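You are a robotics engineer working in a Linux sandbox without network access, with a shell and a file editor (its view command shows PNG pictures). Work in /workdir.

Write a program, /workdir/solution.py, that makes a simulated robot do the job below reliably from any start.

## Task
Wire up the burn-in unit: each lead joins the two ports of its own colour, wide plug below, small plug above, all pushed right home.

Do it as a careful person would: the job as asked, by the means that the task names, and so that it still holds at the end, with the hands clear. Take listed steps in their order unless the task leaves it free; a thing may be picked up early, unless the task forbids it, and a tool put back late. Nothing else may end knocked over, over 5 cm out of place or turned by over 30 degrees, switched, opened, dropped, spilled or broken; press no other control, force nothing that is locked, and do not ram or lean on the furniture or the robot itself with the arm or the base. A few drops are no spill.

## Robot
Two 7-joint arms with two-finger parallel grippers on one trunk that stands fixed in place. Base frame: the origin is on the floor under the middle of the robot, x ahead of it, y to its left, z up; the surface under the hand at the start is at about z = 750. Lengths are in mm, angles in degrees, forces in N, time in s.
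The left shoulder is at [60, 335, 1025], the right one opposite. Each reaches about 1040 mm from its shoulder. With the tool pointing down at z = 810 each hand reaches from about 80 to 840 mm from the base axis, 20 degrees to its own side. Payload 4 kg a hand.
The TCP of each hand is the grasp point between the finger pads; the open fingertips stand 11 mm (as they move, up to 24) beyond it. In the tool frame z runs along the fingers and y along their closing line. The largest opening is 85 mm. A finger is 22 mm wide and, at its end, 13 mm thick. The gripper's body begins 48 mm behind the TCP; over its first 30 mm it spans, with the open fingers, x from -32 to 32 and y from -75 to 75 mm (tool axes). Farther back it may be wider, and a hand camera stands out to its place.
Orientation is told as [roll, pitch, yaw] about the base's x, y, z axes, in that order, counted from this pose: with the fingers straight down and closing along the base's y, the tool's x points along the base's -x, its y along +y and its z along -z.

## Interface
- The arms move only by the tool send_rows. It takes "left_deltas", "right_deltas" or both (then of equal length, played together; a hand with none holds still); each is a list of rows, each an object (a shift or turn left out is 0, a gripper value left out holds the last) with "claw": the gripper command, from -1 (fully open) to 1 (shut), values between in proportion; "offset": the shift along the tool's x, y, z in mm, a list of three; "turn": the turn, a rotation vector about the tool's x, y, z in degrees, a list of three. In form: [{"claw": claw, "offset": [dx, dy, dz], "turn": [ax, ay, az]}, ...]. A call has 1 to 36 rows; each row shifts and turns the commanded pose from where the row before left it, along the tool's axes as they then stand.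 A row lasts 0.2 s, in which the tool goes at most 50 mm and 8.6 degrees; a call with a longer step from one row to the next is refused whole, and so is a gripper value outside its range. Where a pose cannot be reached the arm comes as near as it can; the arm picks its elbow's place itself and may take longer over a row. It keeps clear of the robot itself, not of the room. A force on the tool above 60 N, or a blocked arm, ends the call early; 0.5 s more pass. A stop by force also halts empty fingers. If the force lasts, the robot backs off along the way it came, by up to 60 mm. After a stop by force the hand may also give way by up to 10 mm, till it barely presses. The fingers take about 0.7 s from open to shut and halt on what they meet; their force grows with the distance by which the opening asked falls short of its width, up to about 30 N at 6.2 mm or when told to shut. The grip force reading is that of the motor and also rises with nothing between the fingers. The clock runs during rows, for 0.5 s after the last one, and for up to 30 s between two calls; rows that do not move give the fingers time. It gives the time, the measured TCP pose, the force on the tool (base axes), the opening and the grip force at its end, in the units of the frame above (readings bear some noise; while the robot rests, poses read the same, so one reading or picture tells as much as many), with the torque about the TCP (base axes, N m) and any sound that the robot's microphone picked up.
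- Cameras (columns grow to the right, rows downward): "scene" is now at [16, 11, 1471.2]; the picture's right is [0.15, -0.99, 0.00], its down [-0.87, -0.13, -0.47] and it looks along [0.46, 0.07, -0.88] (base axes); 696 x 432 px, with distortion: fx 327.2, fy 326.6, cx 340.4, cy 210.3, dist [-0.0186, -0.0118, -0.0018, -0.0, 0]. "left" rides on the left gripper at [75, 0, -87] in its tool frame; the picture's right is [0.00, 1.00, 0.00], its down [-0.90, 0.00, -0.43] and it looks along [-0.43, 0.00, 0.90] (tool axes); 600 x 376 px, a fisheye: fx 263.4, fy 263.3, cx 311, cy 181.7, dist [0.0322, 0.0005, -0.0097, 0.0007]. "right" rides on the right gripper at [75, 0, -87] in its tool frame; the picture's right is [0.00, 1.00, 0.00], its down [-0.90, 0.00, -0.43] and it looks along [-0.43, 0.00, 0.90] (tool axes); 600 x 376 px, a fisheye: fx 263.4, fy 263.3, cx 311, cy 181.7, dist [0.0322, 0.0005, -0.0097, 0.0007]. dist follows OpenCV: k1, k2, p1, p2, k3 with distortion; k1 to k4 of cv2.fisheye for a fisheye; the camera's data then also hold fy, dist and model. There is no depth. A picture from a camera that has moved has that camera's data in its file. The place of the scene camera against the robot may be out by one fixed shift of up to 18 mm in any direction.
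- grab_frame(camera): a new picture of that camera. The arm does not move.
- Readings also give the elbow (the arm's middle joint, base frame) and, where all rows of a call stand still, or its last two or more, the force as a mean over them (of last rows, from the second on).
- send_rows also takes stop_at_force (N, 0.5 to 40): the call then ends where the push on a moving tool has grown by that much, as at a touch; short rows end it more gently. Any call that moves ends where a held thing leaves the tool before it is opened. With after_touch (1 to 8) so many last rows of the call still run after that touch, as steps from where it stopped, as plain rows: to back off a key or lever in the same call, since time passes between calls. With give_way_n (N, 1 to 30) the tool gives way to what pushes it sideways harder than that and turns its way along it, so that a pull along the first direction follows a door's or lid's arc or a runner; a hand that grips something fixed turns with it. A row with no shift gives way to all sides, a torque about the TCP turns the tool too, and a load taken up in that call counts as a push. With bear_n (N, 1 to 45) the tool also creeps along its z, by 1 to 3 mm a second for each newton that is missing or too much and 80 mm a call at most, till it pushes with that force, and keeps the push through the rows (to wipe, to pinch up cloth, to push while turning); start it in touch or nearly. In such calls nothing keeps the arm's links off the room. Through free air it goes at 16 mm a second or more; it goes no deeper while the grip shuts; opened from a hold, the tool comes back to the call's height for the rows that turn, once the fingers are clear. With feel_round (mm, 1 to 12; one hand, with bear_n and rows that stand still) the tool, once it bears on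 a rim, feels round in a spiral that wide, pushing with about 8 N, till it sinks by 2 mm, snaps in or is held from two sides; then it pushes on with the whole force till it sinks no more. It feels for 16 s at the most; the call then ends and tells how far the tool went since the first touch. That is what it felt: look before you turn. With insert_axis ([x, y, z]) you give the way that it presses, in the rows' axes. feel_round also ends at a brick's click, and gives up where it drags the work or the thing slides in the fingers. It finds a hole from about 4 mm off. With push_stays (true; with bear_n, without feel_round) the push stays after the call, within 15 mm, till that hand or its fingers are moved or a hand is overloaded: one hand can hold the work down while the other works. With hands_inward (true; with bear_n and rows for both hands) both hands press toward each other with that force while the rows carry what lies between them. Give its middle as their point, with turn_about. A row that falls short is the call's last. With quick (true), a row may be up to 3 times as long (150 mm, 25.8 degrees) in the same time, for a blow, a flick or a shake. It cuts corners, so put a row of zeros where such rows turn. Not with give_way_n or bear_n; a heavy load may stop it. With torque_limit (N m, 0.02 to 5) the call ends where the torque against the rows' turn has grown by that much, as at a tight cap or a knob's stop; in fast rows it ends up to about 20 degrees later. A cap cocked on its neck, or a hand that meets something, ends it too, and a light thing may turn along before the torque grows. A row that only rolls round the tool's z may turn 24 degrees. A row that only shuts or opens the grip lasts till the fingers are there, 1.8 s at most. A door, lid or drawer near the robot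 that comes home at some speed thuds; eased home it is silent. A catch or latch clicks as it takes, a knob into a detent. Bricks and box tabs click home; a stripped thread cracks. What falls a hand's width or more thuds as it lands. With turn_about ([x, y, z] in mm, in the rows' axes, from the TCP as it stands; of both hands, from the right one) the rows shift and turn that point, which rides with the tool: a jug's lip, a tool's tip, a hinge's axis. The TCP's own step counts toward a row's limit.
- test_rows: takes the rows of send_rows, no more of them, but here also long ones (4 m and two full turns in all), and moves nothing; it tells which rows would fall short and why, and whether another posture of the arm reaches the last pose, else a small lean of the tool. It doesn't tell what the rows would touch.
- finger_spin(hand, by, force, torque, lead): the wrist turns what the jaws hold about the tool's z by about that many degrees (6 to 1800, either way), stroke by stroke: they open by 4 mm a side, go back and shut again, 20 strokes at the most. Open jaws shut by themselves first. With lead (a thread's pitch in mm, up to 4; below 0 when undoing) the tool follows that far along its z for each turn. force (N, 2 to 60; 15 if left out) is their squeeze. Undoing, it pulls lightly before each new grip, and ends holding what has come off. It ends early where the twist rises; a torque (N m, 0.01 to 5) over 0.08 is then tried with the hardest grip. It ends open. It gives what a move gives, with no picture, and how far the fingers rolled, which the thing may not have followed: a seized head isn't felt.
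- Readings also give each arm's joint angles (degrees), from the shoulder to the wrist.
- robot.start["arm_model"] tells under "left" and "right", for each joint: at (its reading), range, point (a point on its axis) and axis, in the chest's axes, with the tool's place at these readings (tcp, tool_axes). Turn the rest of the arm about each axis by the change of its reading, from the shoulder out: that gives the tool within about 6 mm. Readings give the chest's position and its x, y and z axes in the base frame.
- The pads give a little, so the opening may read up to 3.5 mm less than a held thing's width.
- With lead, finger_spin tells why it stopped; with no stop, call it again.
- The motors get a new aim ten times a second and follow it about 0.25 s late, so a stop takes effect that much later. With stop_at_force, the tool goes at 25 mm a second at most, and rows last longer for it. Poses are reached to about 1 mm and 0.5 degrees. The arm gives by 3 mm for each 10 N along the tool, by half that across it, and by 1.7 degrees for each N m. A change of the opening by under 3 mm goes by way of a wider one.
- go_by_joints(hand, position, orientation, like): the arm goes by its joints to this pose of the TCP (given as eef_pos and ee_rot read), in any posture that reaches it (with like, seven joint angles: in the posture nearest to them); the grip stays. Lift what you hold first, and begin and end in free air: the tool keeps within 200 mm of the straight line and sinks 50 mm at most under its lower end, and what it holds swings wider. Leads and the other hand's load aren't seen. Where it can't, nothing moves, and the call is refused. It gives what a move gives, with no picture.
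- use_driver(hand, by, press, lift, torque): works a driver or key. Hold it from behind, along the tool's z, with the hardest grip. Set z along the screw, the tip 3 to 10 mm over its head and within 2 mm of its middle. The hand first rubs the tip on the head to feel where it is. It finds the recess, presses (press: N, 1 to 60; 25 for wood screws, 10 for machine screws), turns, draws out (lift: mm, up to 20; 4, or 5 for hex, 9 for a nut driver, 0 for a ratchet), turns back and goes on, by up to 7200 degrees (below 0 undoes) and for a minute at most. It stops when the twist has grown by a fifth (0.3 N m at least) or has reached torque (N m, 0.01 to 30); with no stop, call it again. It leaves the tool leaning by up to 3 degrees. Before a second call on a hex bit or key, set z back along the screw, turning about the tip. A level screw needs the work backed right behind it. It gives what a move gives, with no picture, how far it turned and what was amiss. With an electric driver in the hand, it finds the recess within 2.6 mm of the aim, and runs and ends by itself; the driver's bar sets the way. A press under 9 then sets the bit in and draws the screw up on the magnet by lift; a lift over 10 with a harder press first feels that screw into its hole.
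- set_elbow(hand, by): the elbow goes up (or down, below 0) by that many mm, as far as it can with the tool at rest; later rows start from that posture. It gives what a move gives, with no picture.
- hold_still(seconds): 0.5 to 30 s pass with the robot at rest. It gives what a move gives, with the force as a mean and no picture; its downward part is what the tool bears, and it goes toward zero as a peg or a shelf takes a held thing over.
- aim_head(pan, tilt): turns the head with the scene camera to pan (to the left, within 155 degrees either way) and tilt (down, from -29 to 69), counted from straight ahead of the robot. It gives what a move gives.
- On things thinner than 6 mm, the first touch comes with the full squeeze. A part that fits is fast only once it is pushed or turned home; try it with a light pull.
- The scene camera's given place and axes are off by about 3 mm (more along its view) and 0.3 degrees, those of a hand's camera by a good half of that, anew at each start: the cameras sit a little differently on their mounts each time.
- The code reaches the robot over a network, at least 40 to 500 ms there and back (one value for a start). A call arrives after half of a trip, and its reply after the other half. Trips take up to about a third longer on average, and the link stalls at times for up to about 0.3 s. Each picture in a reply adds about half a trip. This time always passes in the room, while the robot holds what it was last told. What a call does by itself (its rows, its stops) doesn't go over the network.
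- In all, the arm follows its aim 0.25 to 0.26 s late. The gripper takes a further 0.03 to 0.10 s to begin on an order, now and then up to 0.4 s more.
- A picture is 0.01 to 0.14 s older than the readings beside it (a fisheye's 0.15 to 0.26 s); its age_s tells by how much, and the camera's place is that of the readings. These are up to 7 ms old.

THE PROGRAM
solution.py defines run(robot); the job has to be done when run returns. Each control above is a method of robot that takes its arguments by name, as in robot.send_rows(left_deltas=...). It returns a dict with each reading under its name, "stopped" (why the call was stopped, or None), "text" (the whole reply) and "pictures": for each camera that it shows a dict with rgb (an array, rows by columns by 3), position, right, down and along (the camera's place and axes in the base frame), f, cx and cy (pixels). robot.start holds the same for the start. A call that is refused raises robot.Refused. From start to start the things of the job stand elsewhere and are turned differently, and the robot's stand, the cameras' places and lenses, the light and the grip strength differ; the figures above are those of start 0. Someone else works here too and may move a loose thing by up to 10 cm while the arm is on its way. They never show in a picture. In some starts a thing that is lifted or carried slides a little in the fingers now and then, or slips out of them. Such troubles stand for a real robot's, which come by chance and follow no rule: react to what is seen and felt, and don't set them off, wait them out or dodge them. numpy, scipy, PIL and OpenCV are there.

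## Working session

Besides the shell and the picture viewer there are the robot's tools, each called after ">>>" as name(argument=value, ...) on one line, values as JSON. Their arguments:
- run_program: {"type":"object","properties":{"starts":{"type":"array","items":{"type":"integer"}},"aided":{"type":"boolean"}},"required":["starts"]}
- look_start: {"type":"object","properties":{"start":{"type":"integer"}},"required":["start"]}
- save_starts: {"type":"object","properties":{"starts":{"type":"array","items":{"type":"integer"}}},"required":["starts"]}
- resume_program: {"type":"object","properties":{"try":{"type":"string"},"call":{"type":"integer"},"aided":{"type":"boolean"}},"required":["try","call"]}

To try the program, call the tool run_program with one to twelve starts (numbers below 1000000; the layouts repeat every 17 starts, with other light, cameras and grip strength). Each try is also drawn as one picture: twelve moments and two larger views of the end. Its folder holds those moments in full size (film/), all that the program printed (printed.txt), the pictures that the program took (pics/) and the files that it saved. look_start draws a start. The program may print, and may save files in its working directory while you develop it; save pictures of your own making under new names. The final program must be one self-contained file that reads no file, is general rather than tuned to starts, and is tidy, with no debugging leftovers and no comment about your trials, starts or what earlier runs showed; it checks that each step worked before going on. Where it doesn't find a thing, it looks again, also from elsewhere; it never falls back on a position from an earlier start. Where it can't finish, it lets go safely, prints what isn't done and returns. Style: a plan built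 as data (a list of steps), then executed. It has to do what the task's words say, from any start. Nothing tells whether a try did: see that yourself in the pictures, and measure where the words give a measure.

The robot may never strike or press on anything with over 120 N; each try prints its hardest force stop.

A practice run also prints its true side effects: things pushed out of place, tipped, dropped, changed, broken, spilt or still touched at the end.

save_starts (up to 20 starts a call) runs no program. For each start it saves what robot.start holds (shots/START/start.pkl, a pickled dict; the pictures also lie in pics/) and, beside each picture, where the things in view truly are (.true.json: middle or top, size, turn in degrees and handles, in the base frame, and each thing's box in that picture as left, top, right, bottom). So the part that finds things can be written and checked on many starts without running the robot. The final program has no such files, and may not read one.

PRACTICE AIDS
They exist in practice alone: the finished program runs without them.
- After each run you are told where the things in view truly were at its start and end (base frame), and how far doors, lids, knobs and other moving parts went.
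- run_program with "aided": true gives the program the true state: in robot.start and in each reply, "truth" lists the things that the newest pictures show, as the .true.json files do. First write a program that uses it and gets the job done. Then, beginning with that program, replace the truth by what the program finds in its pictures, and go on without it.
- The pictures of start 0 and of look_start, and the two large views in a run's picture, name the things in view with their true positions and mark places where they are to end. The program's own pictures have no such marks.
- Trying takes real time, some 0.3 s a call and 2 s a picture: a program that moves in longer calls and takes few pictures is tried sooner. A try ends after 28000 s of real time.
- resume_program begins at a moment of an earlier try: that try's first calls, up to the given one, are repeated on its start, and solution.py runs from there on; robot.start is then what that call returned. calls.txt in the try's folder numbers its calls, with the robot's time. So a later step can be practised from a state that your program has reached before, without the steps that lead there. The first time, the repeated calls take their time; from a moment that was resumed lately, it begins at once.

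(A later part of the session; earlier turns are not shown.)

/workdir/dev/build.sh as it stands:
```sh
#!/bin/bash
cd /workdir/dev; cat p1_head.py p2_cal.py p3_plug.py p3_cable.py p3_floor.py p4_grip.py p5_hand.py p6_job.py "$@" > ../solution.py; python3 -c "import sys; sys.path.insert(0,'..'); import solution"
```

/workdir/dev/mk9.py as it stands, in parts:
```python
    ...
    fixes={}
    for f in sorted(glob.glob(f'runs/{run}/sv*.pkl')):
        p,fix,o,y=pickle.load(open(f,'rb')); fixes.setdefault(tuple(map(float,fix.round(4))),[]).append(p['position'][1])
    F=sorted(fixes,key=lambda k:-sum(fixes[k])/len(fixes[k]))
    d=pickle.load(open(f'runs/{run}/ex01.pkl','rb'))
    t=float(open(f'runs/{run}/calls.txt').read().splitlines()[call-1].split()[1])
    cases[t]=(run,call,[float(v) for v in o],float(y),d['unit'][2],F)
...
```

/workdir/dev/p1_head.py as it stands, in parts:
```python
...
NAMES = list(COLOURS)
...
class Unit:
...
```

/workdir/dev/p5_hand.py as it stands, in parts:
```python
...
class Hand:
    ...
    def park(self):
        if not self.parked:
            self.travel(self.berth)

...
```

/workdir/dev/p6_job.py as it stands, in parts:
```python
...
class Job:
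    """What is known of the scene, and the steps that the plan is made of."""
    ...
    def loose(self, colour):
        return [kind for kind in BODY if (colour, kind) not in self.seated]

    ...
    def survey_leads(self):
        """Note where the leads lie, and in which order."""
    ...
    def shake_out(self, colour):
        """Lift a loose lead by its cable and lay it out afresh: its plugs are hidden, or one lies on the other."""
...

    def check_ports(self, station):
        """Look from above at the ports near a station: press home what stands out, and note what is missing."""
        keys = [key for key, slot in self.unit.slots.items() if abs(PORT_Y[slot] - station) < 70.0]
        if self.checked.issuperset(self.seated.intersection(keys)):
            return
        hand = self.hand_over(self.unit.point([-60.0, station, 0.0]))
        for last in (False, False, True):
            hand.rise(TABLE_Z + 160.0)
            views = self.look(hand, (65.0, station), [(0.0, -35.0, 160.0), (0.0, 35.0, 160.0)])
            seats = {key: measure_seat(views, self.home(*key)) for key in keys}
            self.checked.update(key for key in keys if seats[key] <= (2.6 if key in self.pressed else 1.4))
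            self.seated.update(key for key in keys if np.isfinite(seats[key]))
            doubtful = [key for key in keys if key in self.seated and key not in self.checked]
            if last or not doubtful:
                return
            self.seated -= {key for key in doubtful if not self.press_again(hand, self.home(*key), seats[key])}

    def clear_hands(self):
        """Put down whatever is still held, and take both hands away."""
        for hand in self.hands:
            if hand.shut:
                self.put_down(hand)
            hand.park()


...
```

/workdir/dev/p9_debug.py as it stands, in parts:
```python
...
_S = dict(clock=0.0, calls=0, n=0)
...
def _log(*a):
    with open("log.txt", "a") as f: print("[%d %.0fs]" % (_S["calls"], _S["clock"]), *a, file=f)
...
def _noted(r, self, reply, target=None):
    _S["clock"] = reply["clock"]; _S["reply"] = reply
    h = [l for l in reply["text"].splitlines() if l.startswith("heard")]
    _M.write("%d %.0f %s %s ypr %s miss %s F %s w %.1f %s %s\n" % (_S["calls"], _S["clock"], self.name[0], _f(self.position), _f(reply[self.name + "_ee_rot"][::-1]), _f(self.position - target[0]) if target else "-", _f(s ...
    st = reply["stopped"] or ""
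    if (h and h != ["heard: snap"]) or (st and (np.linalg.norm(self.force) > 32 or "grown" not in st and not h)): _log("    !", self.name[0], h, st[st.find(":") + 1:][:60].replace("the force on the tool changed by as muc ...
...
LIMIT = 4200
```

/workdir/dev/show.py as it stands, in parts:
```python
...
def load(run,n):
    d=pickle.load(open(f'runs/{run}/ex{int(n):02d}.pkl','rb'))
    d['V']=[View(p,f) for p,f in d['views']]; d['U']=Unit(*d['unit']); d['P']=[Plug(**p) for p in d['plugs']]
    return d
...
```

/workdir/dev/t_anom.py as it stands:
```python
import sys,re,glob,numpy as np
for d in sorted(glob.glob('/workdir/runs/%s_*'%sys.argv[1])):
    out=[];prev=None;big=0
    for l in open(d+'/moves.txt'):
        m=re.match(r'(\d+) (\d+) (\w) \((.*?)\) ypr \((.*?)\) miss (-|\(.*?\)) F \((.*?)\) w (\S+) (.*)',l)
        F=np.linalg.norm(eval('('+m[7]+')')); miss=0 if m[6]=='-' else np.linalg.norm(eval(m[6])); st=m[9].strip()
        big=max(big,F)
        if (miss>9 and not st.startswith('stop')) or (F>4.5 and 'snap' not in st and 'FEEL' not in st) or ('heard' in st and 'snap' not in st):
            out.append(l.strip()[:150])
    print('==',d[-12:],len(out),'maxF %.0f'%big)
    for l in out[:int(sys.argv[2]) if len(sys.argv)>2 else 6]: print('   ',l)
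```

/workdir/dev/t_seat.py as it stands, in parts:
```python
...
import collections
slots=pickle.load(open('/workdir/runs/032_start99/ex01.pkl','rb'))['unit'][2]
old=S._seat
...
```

```bash
cd /workdir; cat > dev/mk11.py <<'E'
import pickle,glob,re,sys
B=lambda *cs:[(c,k) for c in cs for k in ('wide','small')]
ALL=['green','purple','orange','blue','yellow','black','white','red']
cases={}
for run,call,seated,steps in [
  ('032_start89',710,B('green','orange','blue')+[('yellow','wide')],[('connect','yellow'),('connect','purple')]),
  ('032_start89',352,B('green'),[('connect','purple')]),
  ('032_start99',975,B(*ALL),[('check_ports',s) for s in (-210.,-70.,70.,210.)]),
  ]:
    fixes={}
    for f in sorted(glob.glob(f'runs/{run}/sv*.pkl')):
        p,fix,o,y=pickle.load(open(f,'rb')); fixes.setdefault(tuple(map(float,fix.round(4))),[]).append(p['position'][1])
    F=sorted(fixes,key=lambda k:-sum(fixes[k])/len(fixes[k]))
    d=pickle.load(open(f'runs/{run}/ex01.pkl','rb'))
    t=float(open(f'runs/{run}/calls.txt').read().splitlines()[call-1].split()[1])
    cases[t]=(run,call,[float(v) for v in o],float(y),d['unit'][2],F,seated,steps)
    print(run,call,t)
open('dev/x11c.py','w').write('\nCASES = '+repr(cases)+'\n')
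E
cat > dev/x11.py <<'E'

# ---- experiment: steps from a resumed moment
def _run(robot):
    global LIMIT
    now = robot.start["clock"]; LIMIT = now + 1300
    run, call, origin, yaw, slots, fixes, seated, steps = CASES[min(CASES, key=lambda t: abs(t - now))]
    job = _S["job"] = Job(robot)
    job.unit = Unit(np.array(origin), yaw, slots)
    for hand, fix in zip(job.hands, fixes): hand.fix = np.array(fix)
    job.seated = set(seated)
    job.whereabouts = {c: 0.0 for c in NAMES}; job.row = list(NAMES)
    for hand in job.hands: hand.park()
    if steps[0][0] == "connect": job.survey_leads()
    for name, *args in steps: getattr(job, name)(*args)
    job.clear_hands()
    print(run, call, sorted(job.seated), len(job.checked))
E
sed -n '344,356p' runs/032_start89/calls.txt; grep -E "^35[0-5] " runs/032_start89/moves.txt | cut -c1-120; python3 dev/mk11.py; dev/build.sh p9_debug.py x11c.py x11.py
```

```text
344 635.7 s send_rows
345 637.2 s send_rows
346 638.4 s send_rows
347 639.7 s send_rows
348 641.5 s send_rows
349 643.8 s send_rows
350 644.1 s grab_frame
351 649.8 s go_by_joints
352 653.5 s go_by_joints
353 654.9 s send_rows
354 655.1 s grab_frame
355 657.6 s send_rows
356 657.8 s grab_frame
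350 644 r (505.8,-5.9,973.4) ypr (0.1,-0.1,0.1) miss (0.6,-1.1,-1.6) F (0.6,-0.1,0.3) w 85.2  
352 650 r (340.0,-490.1,1040.4) ypr (0.0,0.1,-0.1) miss - F (-1.5,-0.4,-0.5) w 85.2  
353 654 l (505.9,254.7,980.0) ypr (-0.2,-0.1,0.0) miss - F (0.4,0.3,0.5) w 12.3  
354 655 l (505.7,255.4,975.2) ypr (-0.2,0.1,0.0) miss (0.0,0.2,0.2) F (-0.2,0.3,-0.2) w 85.3  
032_start89 710 1526.8
032_start89 352 653.5
032_start99 975 2249.8
```

>>> resume_program(try="032_start89", call=710)

```text
start 89: the program ran to its end; ended at 2217 s after 297 calls; force stops 0; side effects: none; picture: runs/033_start89/film.png
truly, at the start (base frame, mm): red test lead middle [455.0, 218.0, 752.0]; red wide plug middle [559.0, 263.0, 754.0], turned -77.0 degrees; red small plug middle [568.0, 224.0, 753.0], turned -77.0 degrees; black test lead middle [401.0, 92.0, 752.0]; black wide plug middle [497.0, 153.0, 754.0], turned -68.0 degrees; black small plug middle [512.0, 116.0, 753.0], turned -68.0 degrees; white test lead middle [479.0, 112.0, 755.0]; white wide plug middle [590.0, 99.0, 754.0], turned -107.0 degrees; white small plug middle [579.0, 61.0, 753.0], turned -107.0 degrees; orange test lead middle [436.0, -56.0, 753.0]; orange wide plug middle [535.0, 5.0, 754.0], turned -66.0 degrees; orange small plug middle [543.0, -31.0, 753.0], turned -69.0 degrees; yellow test lead middle [464.0, -111.0, 753.0]; yellow wide plug middle [575.0, -96.0, 754.0], turned -89.0 degrees; yellow small plug middle [575.0, -136.0, 753.0], turned -92.0 degrees; purple test lead middle [431.0, -221.0, 752.0]
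truly, at the end (base frame, mm): red test lead middle [370.0, 260.0, 751.0]; red wide plug middle [485.0, 258.0, 754.0], turned -98.0 degrees; red small plug middle [476.0, 230.0, 753.0], turned -98.0 degrees; black test lead middle [406.0, 121.0, 754.0]; black wide plug middle [493.0, 161.0, 754.0], turned -100.0 degrees; black small plug middle [534.0, 92.0, 767.0], turned -86.0 degrees; white test lead middle [344.0, 156.0, 744.0]; white wide plug middle [423.0, 161.0, 756.0], turned -113.0 degrees; white small plug middle [468.0, 100.0, 753.0], turned -114.0 degrees; orange test lead middle [511.0, 18.0, 757.0]; orange wide plug middle [517.0, 112.0, 754.0], turned -28.0 degrees; orange small plug middle [498.0, 133.0, 755.0], turned 16.0 degrees; yellow test lead middle [550.0, 124.0, 787.0]; yellow wide plug middle [537.0, 258.0, 756.0], turned -12.0 degrees; yellow small plug middle [688.0, 115.0, 842.0], turned -90.0 degrees; purple test lead middle [607.0, -234.0, 787.0]
032_start89 710 [('blue', 'small'), ('blue', 'wide'), ('green', 'small'), ('green', 'wide'), ('orange', 'small'), ('orange', 'wide'), ('purple', 'small'), ('purple', 'wide'), ('yellow', 'small'), ('yellow', 'wide')] 0
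```

```bash
cd /workdir; cat runs/033_start89/log.txt | cut -c1-170; python3 dev/t_anom.py 033 12
```

```text
[23 1570s] ex1 yel s (-176,-9,9) y7 p1 r5 NO MOVE 6 1.7
[29 1582s]     ! l []    (-209,-12,27) (0,-0,2)
[31 1585s] ex1 yel s (-176,-9,9) y7 p1 r5 | l STRETCH b34 c0.0 >(-90,345) h100 C1.7 ok w2.0
[63 1667s] ex2 yel s (-139,-4,3) y-73 p0 r0 | l plug b4 c0.3 ok w12.3
[104 1746s] ex3 pur w (-109,-119,4) y12 p-0 r0 | r lay b4 sl30 c1.9 >(-210,45) h-60 C1.9 ok w16.5
[105 1753s]     ! r []    (-121,-123,146) (2,-1,-2)
[105 1753s]     SNAG (-121,-123,146) (2,-1,-2) w16.5
[143 1822s] ex5 pur w (-110,-120,4) y10 p-0 r0 | r lay b9 z4 c1.3 >(-210,45) h-60 C1.3 FAIL w0.0
[172 1873s]     ! r []    (-117,-124,31) (-1,-0,1)
[175 1877s] ex6 pur w (-109,-123,4) y3 p-0 r0 | r lay b9 c1.1 >(-210,45) h-60 C1.1 FAIL w-1.0
[204 1930s]     ! r ['heard: pop']  (-111,-124,27) (4,-1,4)
[205 1932s] ex7 pur w (-108,-123,4) y2 p-0 r0 | r lay b4 sl42 c1.5 >(-210,45) h-60 C1.5 ok w16.3
[215 1993s]     ! r []    (-11,-175,54) (-2,-0,-0)
[215 1993s]     push (14.8,-0.3,-0.8)  w 16.3 (-2,-0,-0) 
[216 2010s]     FEEL (628.7,-238.1,810.0)  w 16.3 (-8,0,0) unstopped
[218 2016s]     PUSH FAILED roll 0 w 16.3
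[259 2093s] ex9 pur w (-127,-127,9) y-2 p15 r2 | r lay b9 z6 c0.9 >(-225,-15) h-60 C1.0 ok w16.3
[288 2183s] ex10 pur s (-222,-25,3) y123 p-0 r0 | r plug b4 c0.3 ok w12.4
== /033_start89 7 maxF 8
    30 1583 l (431.4,-71.7,776.7) ypr (3.0,-0.2,-0.1) miss (0.3,-0.0,2.3) F (-1.7,1.9,5.5) w 16.1
    31 1585 l (431.8,-70.0,776.6) ypr (3.0,-0.2,0.3) miss (0.7,1.7,2.2) F (-1.0,4.1,6.8) w 2.0
    138 1815 r (520.8,-181.2,780.5) ypr (9.6,0.0,-0.1) miss (0.1,0.3,2.8) F (0.4,-1.7,4.5) w 23.4
    140 1817 r (521.8,-181.1,781.8) ypr (9.6,-0.1,-0.1) miss (1.1,0.4,4.1) F (-0.6,-1.1,6.3) w 0.0
    204 1930 r (528.7,-184.0,776.9) ypr (2.2,-0.3,0.2) miss (1.2,-0.9,1.9) F (3.6,-0.7,3.6) w 22.9  heard: pop
    205 1932 r (526.9,-182.4,777.1) ypr (2.7,-0.4,0.2) miss (-0.6,0.7,2.1) F (2.1,1.0,4.5) w 16.3
    216 2010 r (628.7,-238.1,810.0) ypr (0.2,0.0,0.4) miss - F (-8.0,0.3,0.1) w 16.3
```

View /workdir/runs/033_start89/film.png

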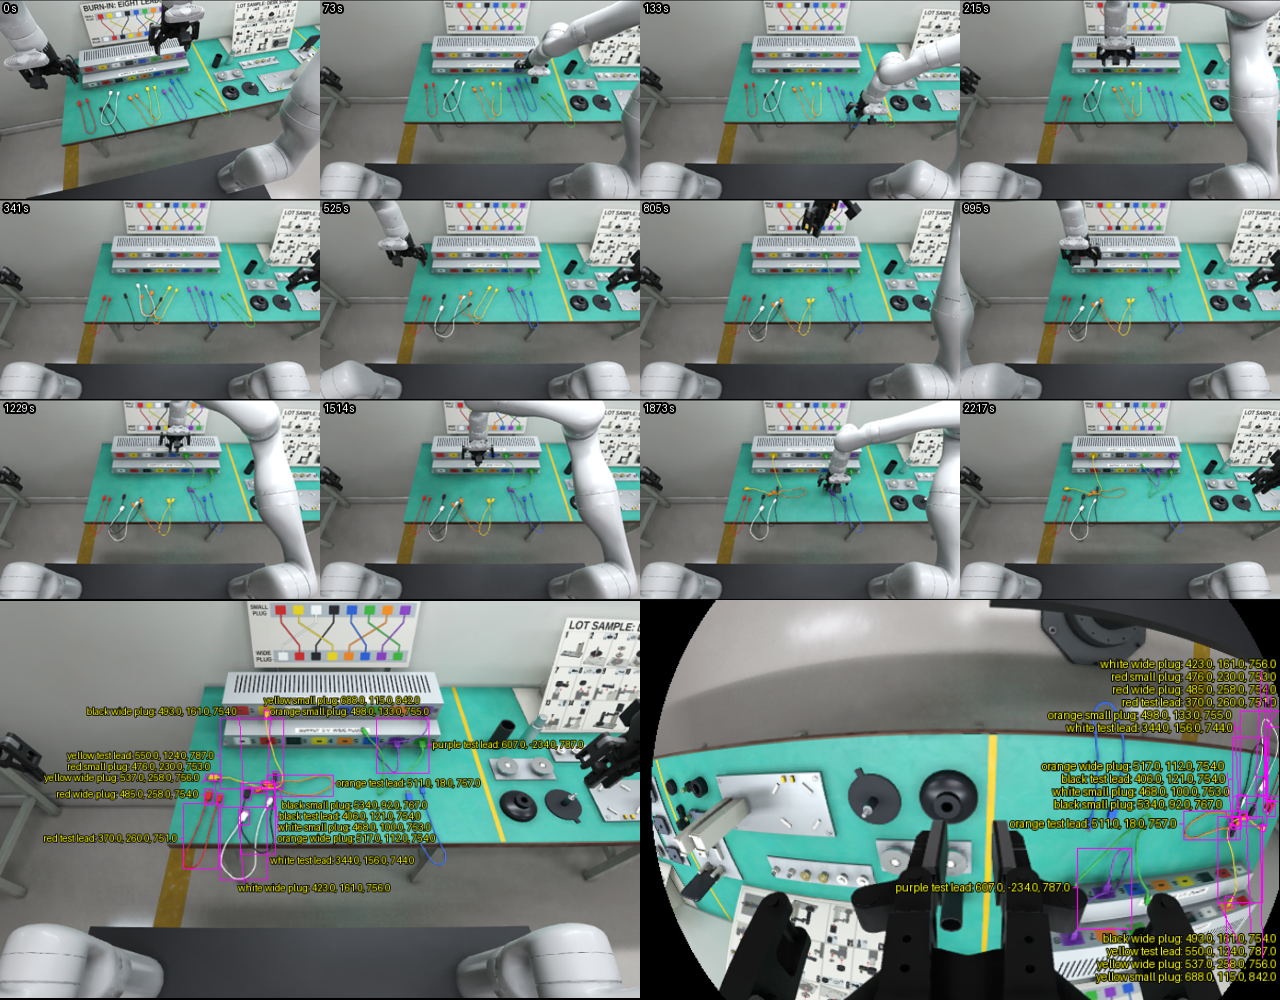

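```bash
cd /workdir; cat > dev/x12.py <<'E'

# ---- experiment: the fallback is forced for two leads
_connect = Job.connect
def _forced(self, colour):
    if colour in ("purple", "black") and len(self.loose(colour)) == 2 and colour not in _S:
        _S[colour] = True
        _log("FORCED", colour)
        self.shake_out(colour)
    return _connect(self, colour)
_forced.__name__ = "connect"
Job.connect = _forced
E
dev/build.sh p9_debug.py x12.py; mkdir -p dev/v7; cp dev/p*.py dev/v7/
```

```text
(no output)
```

>>> run_program(starts=[100,101,102,104,105,106,107,108,109,110,111,116])

```text
start 100: the program ran to its end; ended at 2173 s after 1053 calls; force stops 0; side effects: none; picture: runs/034_start100/film.png
truly, at the start (base frame, mm): red test lead middle [374.0, 323.0, 752.0]; red wide plug middle [485.0, 348.0, 754.0], turned -87.0 degrees; red small plug middle [487.0, 308.0, 753.0], turned -87.0 degrees; black test lead middle [369.0, 243.0, 752.0]; black wide plug middle [478.0, 213.0, 754.0], turned -116.0 degrees; black small plug middle [461.0, 177.0, 753.0], turned -116.0 degrees; white test lead middle [352.0, 106.0, 752.0]; white wide plug middle [463.0, 129.0, 754.0], turned -89.0 degrees; white small plug middle [464.0, 89.0, 753.0], turned -89.0 degrees; orange test lead middle [321.0, -27.0, 752.0]; orange wide plug middle [432.0, -10.0, 754.0], turned -91.0 degrees; orange small plug middle [432.0, -50.0, 753.0], turned -91.0 degrees; yellow test lead middle [386.0, -94.0, 752.0]; yellow wide plug middle [489.0, -47.0, 754.0], turned -75.0 degrees; yellow small plug middle [499.0, -86.0, 753.0], turned -75.0 degrees; purple test lead middle [352.0, -156.0, 752.0]
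truly, at the end (base frame, mm): red test lead middle [464.0, 223.0, 791.0]; red wide plug middle [533.0, 165.0, 782.0], turned 90.0 degrees; red small plug middle [588.0, 235.0, 842.0], turned -90.0 degrees; black test lead middle [467.0, 46.0, 793.0]; black wide plug middle [533.0, 95.0, 782.0], turned 90.0 degrees; black small plug middle [588.0, 25.0, 842.0], turned 90.0 degrees; white test lead middle [465.0, 143.0, 785.0]; white wide plug middle [532.0, 235.0, 782.0], turned -90.0 degrees; white small plug middle [588.0, 95.0, 842.0], turned -90.0 degrees; orange test lead middle [466.0, -137.0, 784.0]; orange wide plug middle [533.0, -45.0, 782.0], turned -90.0 degrees; orange small plug middle [588.0, -185.0, 842.0], turned -90.0 degrees; yellow test lead middle [487.0, 114.0, 783.0]; yellow wide plug middle [532.0, 25.0, 782.0], turned -90.0 degrees; yellow small plug middle [588.0, 165.0, 842.0], turned -90.0 degrees; purple test lead middle [492.0, -179.0, 789.0]
All leads are plugged in.

start 101: the program ran to its end; ended at 2845 s after 1193 calls; force stops 0; side effects: none; picture: runs/034_start101/film.png
truly, at the start (base frame, mm): red test lead middle [405.0, 295.0, 752.0]; red wide plug middle [518.0, 285.0, 754.0], turned -105.0 degrees; red small plug middle [507.0, 246.0, 753.0], turned -105.0 degrees; black test lead middle [367.0, 192.0, 752.0]; black wide plug middle [480.0, 181.0, 754.0], turned -106.0 degrees; black small plug middle [470.0, 143.0, 753.0], turned -106.0 degrees; white test lead middle [383.0, 117.0, 752.0]; white wide plug middle [495.0, 100.0, 754.0], turned -109.0 degrees; white small plug middle [482.0, 62.0, 753.0], turned -109.0 degrees; orange test lead middle [385.0, 14.0, 752.0]; orange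 wide plug middle [496.0, -9.0, 754.0], turned -112.0 degrees; orange small plug middle [481.0, -46.0, 753.0], turned -112.0 degrees; yellow test lead middle [378.0, -120.0, 752.0]; yellow wide plug middle [479.0, -96.0, 754.0], turned -70.0 degrees; yellow small plug middle [493.0, -134.0, 753.0], turned -70.0 degrees; purple test lead middle [321.0, -160.0, 752.0]
truly, at the end (base frame, mm): red test lead middle [475.0, 186.0, 791.0]; red wide plug middle [532.0, 116.0, 782.0], turned -90.0 degrees; red small plug middle [588.0, 185.0, 842.0], turned -90.0 degrees; black test lead middle [462.0, -23.0, 802.0]; black wide plug middle [532.0, 45.0, 782.0], turned -90.0 degrees; black small plug middle [588.0, -25.0, 842.0], turned -90.0 degrees; white test lead middle [465.0, 95.0, 784.0]; white wide plug middle [532.0, 185.0, 782.0], turned -90.0 degrees; white small plug middle [588.0, 46.0, 842.0], turned -90.0 degrees; orange test lead middle [466.0, -189.0, 784.0]; orange wide plug middle [532.0, -95.0, 781.0], turned -90.0 degrees; orange small plug middle [588.0, -235.0, 842.0], turned -90.0 degrees; yellow test lead middle [475.0, 67.0, 788.0]; yellow wide plug middle [532.0, -25.0, 782.0], turned 90.0 degrees; yellow small plug middle [588.0, 116.0, 842.0], turned 90.0 degrees; purple test lead middle [464.0, -296.0, 784.0]
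All leads are plugged in.

start 102: the program ran to its end; ended at 2720 s after 1227 calls; force stops 0; side effects: none; picture: runs/034_start102/film.png
truly, at the start (base frame, mm): red test lead middle [240.0, 340.0, 752.0]; red wide plug middle [352.0, 356.0, 754.0], turned -92.0 degrees; red small plug middle [351.0, 316.0, 753.0], turned -92.0 degrees; black test lead middle [336.0, 344.0, 754.0]; black wide plug middle [447.0, 325.0, 754.0], turned -113.0 degrees; black small plug middle [431.0, 288.0, 753.0], turned -113.0 degrees; white test lead middle [331.0, 195.0, 752.0]; white wide plug middle [435.0, 229.0, 754.0], turned -75.0 degrees; white small plug middle [446.0, 190.0, 753.0], turned -75.0 degrees; orange test lead middle [284.0, 146.0, 752.0]; orange wide plug middle [395.0, 168.0, 754.0], turned -89.0 degrees; orange small plug middle [396.0, 128.0, 753.0], turned -89.0 degrees; yellow test lead middle [296.0, 58.0, 752.0]; yellow wide plug middle [404.0, 94.0, 754.0], turned -82.0 degrees; yellow small plug middle [410.0, 54.0, 753.0], turned -82.0 degrees; purple test lead middle [256.0, -46.0, 752.0]
truly, at the end (base frame, mm): red test lead middle [419.0, 319.0, 788.0]; red wide plug middle [483.0, 265.0, 782.0], turned -90.0 degrees; red small plug middle [538.0, 335.0, 842.0], turned -90.0 degrees; black test lead middle [420.0, 150.0, 788.0]; black wide plug middle [482.0, 195.0, 782.0], turned 90.0 degrees; black small plug middle [538.0, 125.0, 842.0], turned 90.0 degrees; white test lead middle [414.0, 249.0, 784.0]; white wide plug middle [483.0, 335.0, 782.0], turned -90.0 degrees; white small plug middle [538.0, 195.0, 842.0], turned -90.0 degrees; orange test lead middle [439.0, -26.0, 791.0]; orange wide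 plug middle [483.0, 55.0, 782.0], turned -90.0 degrees; orange small plug middle [538.0, -85.0, 842.0], turned -90.0 degrees; yellow test lead middle [442.0, 209.0, 781.0]; yellow wide plug middle [483.0, 125.0, 782.0], turned -90.0 degrees; yellow small plug middle [538.0, 265.0, 842.0], turned -89.0 degrees; purple test lead middle [460.0, -79.0, 788.0]
All leads are plugged in.

start 104: the program ran to its end; ended at 2492 s after 1088 calls; force stops 0; side effects: none; picture: runs/034_start104/film.png
truly, at the start (base frame, mm): red test lead middle [369.0, 194.0, 752.0]; red wide plug middle [458.0, 262.0, 754.0], turned -63.0 degrees; red small plug middle [479.0, 228.0, 753.0], turned -63.0 degrees; black test lead middle [350.0, 164.0, 753.0]; black wide plug middle [463.0, 182.0, 754.0], turned -89.0 degrees; black small plug middle [462.0, 142.0, 753.0], turned -91.0 degrees; white test lead middle [380.0, 95.0, 752.0]; white wide plug middle [489.0, 85.0, 754.0], turned -108.0 degrees; white small plug middle [486.0, 44.0, 753.0], turned -109.0 degrees; orange test lead middle [341.0, -14.0, 752.0]; orange wide plug middle [453.0, -2.0, 754.0], turned -94.0 degrees; orange small plug middle [451.0, -42.0, 753.0], turned -94.0 degrees; yellow test lead middle [335.0, -91.0, 752.0]; yellow wide plug middle [448.0, -79.0, 754.0], turned -94.0 degrees; yellow small plug middle [445.0, -119.0, 753.0], turned -94.0 degrees; purple test lead middle [377.0, -215.0, 752.0]
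truly, at the end (base frame, mm): red test lead middle [471.0, 182.0, 796.0]; red wide plug middle [532.0, 116.0, 782.0], turned -90.0 degrees; red small plug middle [588.0, 185.0, 842.0], turned -90.0 degrees; black test lead middle [467.0, -2.0, 791.0]; black wide plug middle [532.0, 45.0, 781.0], turned 90.0 degrees; black small plug middle [588.0, -24.0, 842.0], turned 90.0 degrees; white test lead middle [476.0, 86.0, 791.0]; white wide plug middle [532.0, 185.0, 782.0], turned 90.0 degrees; white small plug middle [588.0, 46.0, 842.0], turned 90.0 degrees; orange test lead middle [466.0, -187.0, 784.0]; orange wide plug middle [533.0, -95.0, 782.0], turned -90.0 degrees; orange small plug middle [588.0, -235.0, 842.0], turned -90.0 degrees; yellow test lead middle [484.0, 67.0, 785.0]; yellow wide plug middle [533.0, -25.0, 782.0], turned -90.0 degrees; yellow small plug middle [588.0, 116.0, 842.0], turned -90.0 degrees; purple test lead middle [510.0, -245.0, 780.0]
All leads are plugged in.

start 105: the program ran to its end; ended at 2074 s after 1030 calls; force stops 0; side effects: none; picture: runs/034_start105/film.png
truly, at the start (base frame, mm): red test lead middle [361.0, 395.0, 752.0]; red wide plug middle [472.0, 417.0, 754.0], turned -89.0 degrees; red small plug middle [473.0, 377.0, 753.0], turned -89.0 degrees; black test lead middle [425.0, 352.0, 752.0]; black wide plug middle [541.0, 354.0, 754.0], turned -122.0 degrees; black small plug middle [520.0, 320.0, 753.0], turned -122.0 degrees; white test lead middle [388.0, 237.0, 752.0]; white wide plug middle [498.0, 264.0, 754.0], turned -86.0 degrees; white small plug middle [501.0, 224.0, 753.0], turned -86.0 degrees; orange test lead middle [372.0, 123.0, 752.0]; orange wide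 plug middle [485.0, 132.0, 754.0], turned -96.0 degrees; orange small plug middle [481.0, 92.0, 753.0], turned -96.0 degrees; yellow test lead middle [444.0, 52.0, 752.0]; yellow wide plug middle [541.0, 111.0, 754.0], turned -70.0 degrees; yellow small plug middle [554.0, 74.0, 753.0], turned -70.0 degrees; purple test lead middle [380.0, -76.0, 752.0]
truly, at the end (base frame, mm): red test lead middle [527.0, 335.0, 790.0]; red wide plug middle [583.0, 265.0, 782.0], turned -90.0 degrees; red small plug middle [638.0, 335.0, 842.0], turned -90.0 degrees; black test lead middle [522.0, 162.0, 788.0]; black wide plug middle [582.0, 195.0, 782.0], turned 90.0 degrees; black small plug middle [638.0, 125.0, 842.0], turned 90.0 degrees; white test lead middle [514.0, 245.0, 786.0]; white wide plug middle [583.0, 335.0, 782.0], turned -90.0 degrees; white small plug middle [638.0, 195.0, 842.0], turned -90.0 degrees; orange test lead middle [516.0, -37.0, 784.0]; orange wide plug middle [583.0, 55.0, 782.0], turned -90.0 degrees; orange small plug middle [638.0, -85.0, 842.0], turned -90.0 degrees; yellow test lead middle [543.0, 213.0, 782.0]; yellow wide plug middle [583.0, 125.0, 782.0], turned -90.0 degrees; yellow small plug middle [638.0, 265.0, 842.0], turned -90.0 degrees; purple test lead middle [517.0, -150.0, 801.0]
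All leads are plugged in.

start 106: the program ran to its end; ended at 2469 s after 1132 calls; force stops 0; side effects: none; picture: runs/034_start106/film.png
truly, at the start (base frame, mm): red test lead middle [455.0, 218.0, 752.0]; red wide plug middle [559.0, 263.0, 754.0], turned -77.0 degrees; red small plug middle [568.0, 224.0, 753.0], turned -77.0 degrees; black test lead middle [401.0, 92.0, 752.0]; black wide plug middle [497.0, 153.0, 754.0], turned -68.0 degrees; black small plug middle [512.0, 116.0, 753.0], turned -68.0 degrees; white test lead middle [479.0, 112.0, 755.0]; white wide plug middle [590.0, 99.0, 754.0], turned -107.0 degrees; white small plug middle [579.0, 61.0, 753.0], turned -107.0 degrees; orange test lead middle [436.0, -56.0, 753.0]; orange wide plug middle [535.0, 5.0, 754.0], turned -66.0 degrees; orange small plug middle [543.0, -31.0, 753.0], turned -69.0 degrees; yellow test lead middle [464.0, -111.0, 753.0]; yellow wide plug middle [575.0, -96.0, 754.0], turned -89.0 degrees; yellow small plug middle [575.0, -136.0, 753.0], turned -92.0 degrees; purple test lead middle [431.0, -221.0, 752.0]
truly, at the end (base frame, mm): red test lead middle [575.0, 185.0, 792.0]; red wide plug middle [632.0, 115.0, 782.0], turned -90.0 degrees; red small plug middle [688.0, 185.0, 842.0], turned -90.0 degrees; black test lead middle [597.0, 52.0, 804.0]; black wide plug middle [633.0, 45.0, 782.0], turned 90.0 degrees; black small plug middle [688.0, -24.0, 842.0], turned 90.0 degrees; white test lead middle [564.0, 94.0, 785.0]; white wide plug middle [632.0, 185.0, 783.0], turned -90.0 degrees; white small plug middle [688.0, 45.0, 842.0], turned -90.0 degrees; orange test lead middle [572.0, -168.0, 783.0]; orange wide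 plug middle [633.0, -94.0, 782.0], turned 90.0 degrees; orange small plug middle [688.0, -234.0, 842.0], turned 90.0 degrees; yellow test lead middle [599.0, 65.0, 779.0]; yellow wide plug middle [633.0, -24.0, 782.0], turned -90.0 degrees; yellow small plug middle [688.0, 115.0, 842.0], turned -90.0 degrees; purple test lead middle [563.0, -291.0, 800.0]
All leads are plugged in.

start 107: the program ran to its end; ended at 2062 s after 982 calls; force stops 0; side effects: none; picture: runs/034_start107/film.png
truly, at the start (base frame, mm): red test lead middle [392.0, 367.0, 752.0]; red wide plug middle [505.0, 373.0, 754.0], turned -97.0 degrees; red small plug middle [500.0, 333.0, 753.0], turned -97.0 degrees; black test lead middle [334.0, 287.0, 752.0]; black wide plug middle [447.0, 281.0, 754.0], turned -103.0 degrees; black small plug middle [438.0, 242.0, 753.0], turned -103.0 degrees; white test lead middle [326.0, 170.0, 753.0]; white wide plug middle [423.0, 218.0, 754.0], turned 125.0 degrees; white small plug middle [436.0, 158.0, 755.0], turned 79.0 degrees; orange test lead middle [379.0, 125.0, 752.0]; orange wide plug middle [491.0, 144.0, 754.0], turned -90.0 degrees; orange small plug middle [489.0, 104.0, 753.0], turned -90.0 degrees; yellow test lead middle [367.0, -21.0, 754.0]; yellow wide plug middle [476.0, 9.0, 754.0], turned -90.0 degrees; yellow small plug middle [480.0, -34.0, 754.0], turned -83.0 degrees; purple test lead middle [397.0, -25.0, 753.0]
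truly, at the end (base frame, mm): red test lead middle [473.0, 283.0, 795.0]; red wide plug middle [532.0, 215.0, 782.0], turned -90.0 degrees; red small plug middle [588.0, 285.0, 842.0], turned -90.0 degrees; black test lead middle [468.0, 94.0, 794.0]; black wide plug middle [533.0, 145.0, 782.0], turned 90.0 degrees; black small plug middle [588.0, 75.0, 842.0], turned 90.0 degrees; white test lead middle [475.0, 191.0, 789.0]; white wide plug middle [533.0, 285.0, 782.0], turned 90.0 degrees; white small plug middle [588.0, 145.0, 842.0], turned 90.0 degrees; orange test lead middle [464.0, -78.0, 791.0]; orange wide plug middle [533.0, 5.0, 782.0], turned -90.0 degrees; orange small plug middle [588.0, -135.0, 842.0], turned 90.0 degrees; yellow test lead middle [502.0, 150.0, 794.0]; yellow wide plug middle [532.0, 75.0, 782.0], turned -90.0 degrees; yellow small plug middle [588.0, 215.0, 842.0], turned -90.0 degrees; purple test lead middle [462.0, -191.0, 790.0]
All leads are plugged in.

start 108: the program ran to its end; ended at 2377 s after 977 calls; force stops 0; side effects: none; picture: runs/034_start108/film.png
truly, at the start (base frame, mm): red test lead middle [323.0, 361.0, 752.0]; red wide plug middle [434.0, 342.0, 754.0], turned -110.0 degrees; red small plug middle [421.0, 304.0, 753.0], turned -110.0 degrees; black test lead middle [356.0, 277.0, 752.0]; black wide plug middle [472.0, 286.0, 754.0], turned -116.0 degrees; black small plug middle [454.0, 250.0, 753.0], turned -116.0 degrees; white test lead middle [346.0, 157.0, 752.0]; white wide plug middle [451.0, 201.0, 754.0], turned -77.0 degrees; white small plug middle [460.0, 163.0, 753.0], turned -77.0 degrees; orange test lead middle [375.0, 70.0, 752.0]; orange wide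 plug middle [481.0, 111.0, 754.0], turned -79.0 degrees; orange small plug middle [489.0, 71.0, 753.0], turned -79.0 degrees; yellow test lead middle [382.0, -9.0, 752.0]; yellow wide plug middle [488.0, 14.0, 754.0], turned -77.0 degrees; yellow small plug middle [497.0, -25.0, 753.0], turned -77.0 degrees; purple test lead middle [305.0, -42.0, 753.0]
truly, at the end (base frame, mm): red test lead middle [476.0, 279.0, 785.0]; red wide plug middle [533.0, 215.0, 782.0], turned -90.0 degrees; red small plug middle [588.0, 285.0, 842.0], turned -90.0 degrees; black test lead middle [470.0, 69.0, 785.0]; black wide plug middle [532.0, 145.0, 782.0], turned -90.0 degrees; black small plug middle [588.0, 75.0, 842.0], turned -90.0 degrees; white test lead middle [465.0, 194.0, 784.0]; white wide plug middle [533.0, 285.0, 782.0], turned -90.0 degrees; white small plug middle [588.0, 145.0, 842.0], turned -90.0 degrees; orange test lead middle [465.0, -86.0, 784.0]; orange wide plug middle [533.0, 5.0, 782.0], turned -90.0 degrees; orange small plug middle [588.0, -135.0, 842.0], turned -90.0 degrees; yellow test lead middle [504.0, 152.0, 781.0]; yellow wide plug middle [533.0, 75.0, 782.0], turned -90.0 degrees; yellow small plug middle [588.0, 215.0, 842.0], turned -90.0 degrees; purple test lead middle [483.0, -140.0, 791.0]
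All leads are plugged in.

start 109: the program ran to its end; ended at 2426 s after 1109 calls; force stops 0; side effects: none; picture: runs/034_start109/film.png
truly, at the start (base frame, mm): red test lead middle [259.0, 408.0, 752.0]; red wide plug middle [362.0, 362.0, 754.0], turned -124.0 degrees; red small plug middle [340.0, 329.0, 753.0], turned -124.0 degrees; black test lead middle [288.0, 206.0, 753.0]; black wide plug middle [381.0, 275.0, 754.0], turned -62.0 degrees; black small plug middle [394.0, 237.0, 753.0], turned -63.0 degrees; white test lead middle [247.0, 138.0, 752.0]; white wide plug middle [355.0, 158.0, 754.0], turned -94.0 degrees; white small plug middle [361.0, 119.0, 753.0], turned -91.0 degrees; orange test lead middle [337.0, 142.0, 754.0]; orange wide plug middle [448.0, 143.0, 754.0], turned -100.0 degrees; orange small plug middle [441.0, 103.0, 753.0], turned -100.0 degrees; yellow test lead middle [303.0, 43.0, 752.0]; yellow wide plug middle [410.0, 5.0, 754.0], turned -119.0 degrees; yellow small plug middle [391.0, -30.0, 753.0], turned -119.0 degrees; purple test lead middle [280.0, -146.0, 753.0]
truly, at the end (base frame, mm): red test lead middle [412.0, 273.0, 791.0]; red wide plug middle [482.0, 215.0, 782.0], turned 90.0 degrees; red small plug middle [538.0, 285.0, 842.0], turned -90.0 degrees; black test lead middle [416.0, 98.0, 789.0]; black wide plug middle [482.0, 145.0, 783.0], turned -90.0 degrees; black small plug middle [538.0, 75.0, 842.0], turned 90.0 degrees; white test lead middle [434.0, 191.0, 797.0]; white wide plug middle [482.0, 285.0, 782.0], turned 90.0 degrees; white small plug middle [538.0, 145.0, 842.0], turned 90.0 degrees; orange test lead middle [441.0, -57.0, 803.0]; orange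 wide plug middle [483.0, 5.0, 782.0], turned -90.0 degrees; orange small plug middle [538.0, -135.0, 842.0], turned -92.0 degrees; yellow test lead middle [449.0, 148.0, 782.0]; yellow wide plug middle [482.0, 75.0, 782.0], turned -90.0 degrees; yellow small plug middle [538.0, 215.0, 842.0], turned -90.0 degrees; purple test lead middle [424.0, -160.0, 790.0]
All leads are plugged in.

start 110: the program ran to its end; ended at 2493 s after 1271 calls; force stops 0; side effects: none; picture: runs/034_start110/film.png
truly, at the start (base frame, mm): red test lead middle [325.0, 275.0, 753.0]; red wide plug middle [427.0, 334.0, 754.0], turned -66.0 degrees; red small plug middle [431.0, 294.0, 753.0], turned -68.0 degrees; black test lead middle [294.0, 235.0, 753.0]; black wide plug middle [406.0, 236.0, 754.0], turned -96.0 degrees; black small plug middle [403.0, 198.0, 753.0], turned -99.0 degrees; white test lead middle [296.0, 57.0, 753.0]; white wide plug middle [382.0, 127.0, 754.0], turned -61.0 degrees; white small plug middle [404.0, 97.0, 753.0], turned -63.0 degrees; orange test lead middle [320.0, 19.0, 752.0]; orange wide plug middle [427.0, 49.0, 754.0], turned -80.0 degrees; orange small plug middle [434.0, 11.0, 753.0], turned -84.0 degrees; yellow test lead middle [307.0, -83.0, 752.0]; yellow wide plug middle [402.0, -34.0, 754.0], turned -60.0 degrees; yellow small plug middle [422.0, -68.0, 753.0], turned -60.0 degrees; purple test lead middle [264.0, -136.0, 752.0]
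truly, at the end (base frame, mm): red test lead middle [424.0, 234.0, 792.0]; red wide plug middle [483.0, 165.0, 782.0], turned -90.0 degrees; red small plug middle [538.0, 235.0, 842.0], turned -90.0 degrees; black test lead middle [415.0, 32.0, 783.0]; black wide plug middle [483.0, 95.0, 782.0], turned -90.0 degrees; black small plug middle [538.0, 25.0, 842.0], turned -90.0 degrees; white test lead middle [415.0, 144.0, 784.0]; white wide plug middle [483.0, 235.0, 782.0], turned -90.0 degrees; white small plug middle [538.0, 95.0, 842.0], turned -90.0 degrees; orange test lead middle [430.0, -115.0, 796.0]; orange wide plug middle [482.0, -45.0, 782.0], turned -90.0 degrees; orange small plug middle [538.0, -185.0, 841.0], turned -90.0 degrees; yellow test lead middle [434.0, 111.0, 783.0]; yellow wide plug middle [483.0, 25.0, 782.0], turned -90.0 degrees; yellow small plug middle [538.0, 165.0, 842.0], turned -90.0 degrees; purple test lead middle [442.0, -222.0, 786.0]
All leads are plugged in.

start 111: the program ran to its end; ended at 2620 s after 1051 calls; force stops 0; side effects: none; picture: runs/034_start111/film.png
truly, at the start (base frame, mm): red test lead middle [429.0, 263.0, 752.0]; red wide plug middle [539.0, 289.0, 754.0], turned -87.0 degrees; red small plug middle [541.0, 249.0, 753.0], turned -87.0 degrees; black test lead middle [431.0, 187.0, 752.0]; black wide plug middle [542.0, 211.0, 754.0], turned -88.0 degrees; black small plug middle [544.0, 171.0, 753.0], turned -88.0 degrees; white test lead middle [403.0, 121.0, 752.0]; white wide plug middle [513.0, 93.0, 754.0], turned -114.0 degrees; white small plug middle [497.0, 56.0, 753.0], turned -114.0 degrees; orange test lead middle [377.0, -76.0, 753.0]; orange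 wide plug middle [478.0, -26.0, 754.0], turned -72.0 degrees; orange small plug middle [488.0, -55.0, 754.0], turned -72.0 degrees; yellow test lead middle [437.0, -109.0, 753.0]; yellow wide plug middle [548.0, -93.0, 754.0], turned -91.0 degrees; yellow small plug middle [548.0, -133.0, 753.0], turned -91.0 degrees; purple test lead middle [445.0, -189.0, 752.0]
truly, at the end (base frame, mm): red test lead middle [525.0, 184.0, 791.0]; red wide plug middle [582.0, 115.0, 782.0], turned -90.0 degrees; red small plug middle [638.0, 185.0, 842.0], turned -90.0 degrees; black test lead middle [519.0, -13.0, 794.0]; black wide plug middle [583.0, 45.0, 782.0], turned 90.0 degrees; black small plug middle [638.0, -25.0, 842.0], turned 90.0 degrees; white test lead middle [516.0, 93.0, 784.0]; white wide plug middle [583.0, 185.0, 782.0], turned -90.0 degrees; white small plug middle [638.0, 45.0, 842.0], turned -90.0 degrees; orange test lead middle [516.0, -186.0, 784.0]; orange wide plug middle [583.0, -95.0, 782.0], turned -90.0 degrees; orange small plug middle [638.0, -235.0, 842.0], turned -90.0 degrees; yellow test lead middle [537.0, 66.0, 786.0]; yellow wide plug middle [583.0, -25.0, 782.0], turned -90.0 degrees; yellow small plug middle [638.0, 115.0, 842.0], turned -90.0 degrees; purple test lead middle [546.0, -258.0, 780.0]
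All leads are plugged in.

start 116: the program ran to its end; ended at 3561 s after 1669 calls; force stops 0; side effects: none; picture: runs/034_start116/film.png
truly, at the start (base frame, mm): red test lead middle [278.0, 171.0, 752.0]; red wide plug middle [387.0, 201.0, 754.0], turned -85.0 degrees; red small plug middle [391.0, 161.0, 753.0], turned -85.0 degrees; black test lead middle [202.0, -11.0, 750.0]; black wide plug middle [312.0, 18.0, 754.0], turned -85.0 degrees; black small plug middle [315.0, -22.0, 753.0], turned -85.0 degrees; white test lead middle [336.0, 34.0, 753.0]; white wide plug middle [449.0, 36.0, 754.0], turned -101.0 degrees; white small plug middle [441.0, -4.0, 753.0], turned -101.0 degrees; orange test lead middle [319.0, -81.0, 754.0]; orange wide plug middle [426.0, -44.0, 754.0], turned -88.0 degrees; orange small plug middle [432.0, -81.0, 753.0], turned -81.0 degrees; yellow test lead middle [328.0, -111.0, 753.0]; yellow wide plug middle [437.0, -142.0, 754.0], turned -112.0 degrees; yellow small plug middle [419.0, -177.0, 753.0], turned -116.0 degrees; purple test lead middle [293.0, -280.0, 752.0]
truly, at the end (base frame, mm): red test lead middle [425.0, 135.0, 791.0]; red wide plug middle [483.0, 65.0, 782.0], turned -90.0 degrees; red small plug middle [538.0, 135.0, 842.0], turned -90.0 degrees; black test lead middle [446.0, -50.0, 797.0]; black wide plug middle [482.0, -5.0, 783.0], turned 90.0 degrees; black small plug middle [538.0, -75.0, 842.0], turned -90.0 degrees; white test lead middle [414.0, 46.0, 784.0]; white wide plug middle [483.0, 135.0, 782.0], turned -90.0 degrees; white small plug middle [538.0, -5.0, 842.0], turned -90.0 degrees; orange test lead middle [432.0, -232.0, 789.0]; orange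 wide plug middle [482.0, -145.0, 782.0], turned 90.0 degrees; orange small plug middle [538.0, -285.0, 842.0], turned 90.0 degrees; yellow test lead middle [438.0, 9.0, 791.0]; yellow wide plug middle [483.0, -75.0, 782.0], turned 90.0 degrees; yellow small plug middle [538.0, 65.0, 842.0], turned 90.0 degrees; purple test lead middle [445.0, -272.0, 788.0]
All leads are plugged in.
```

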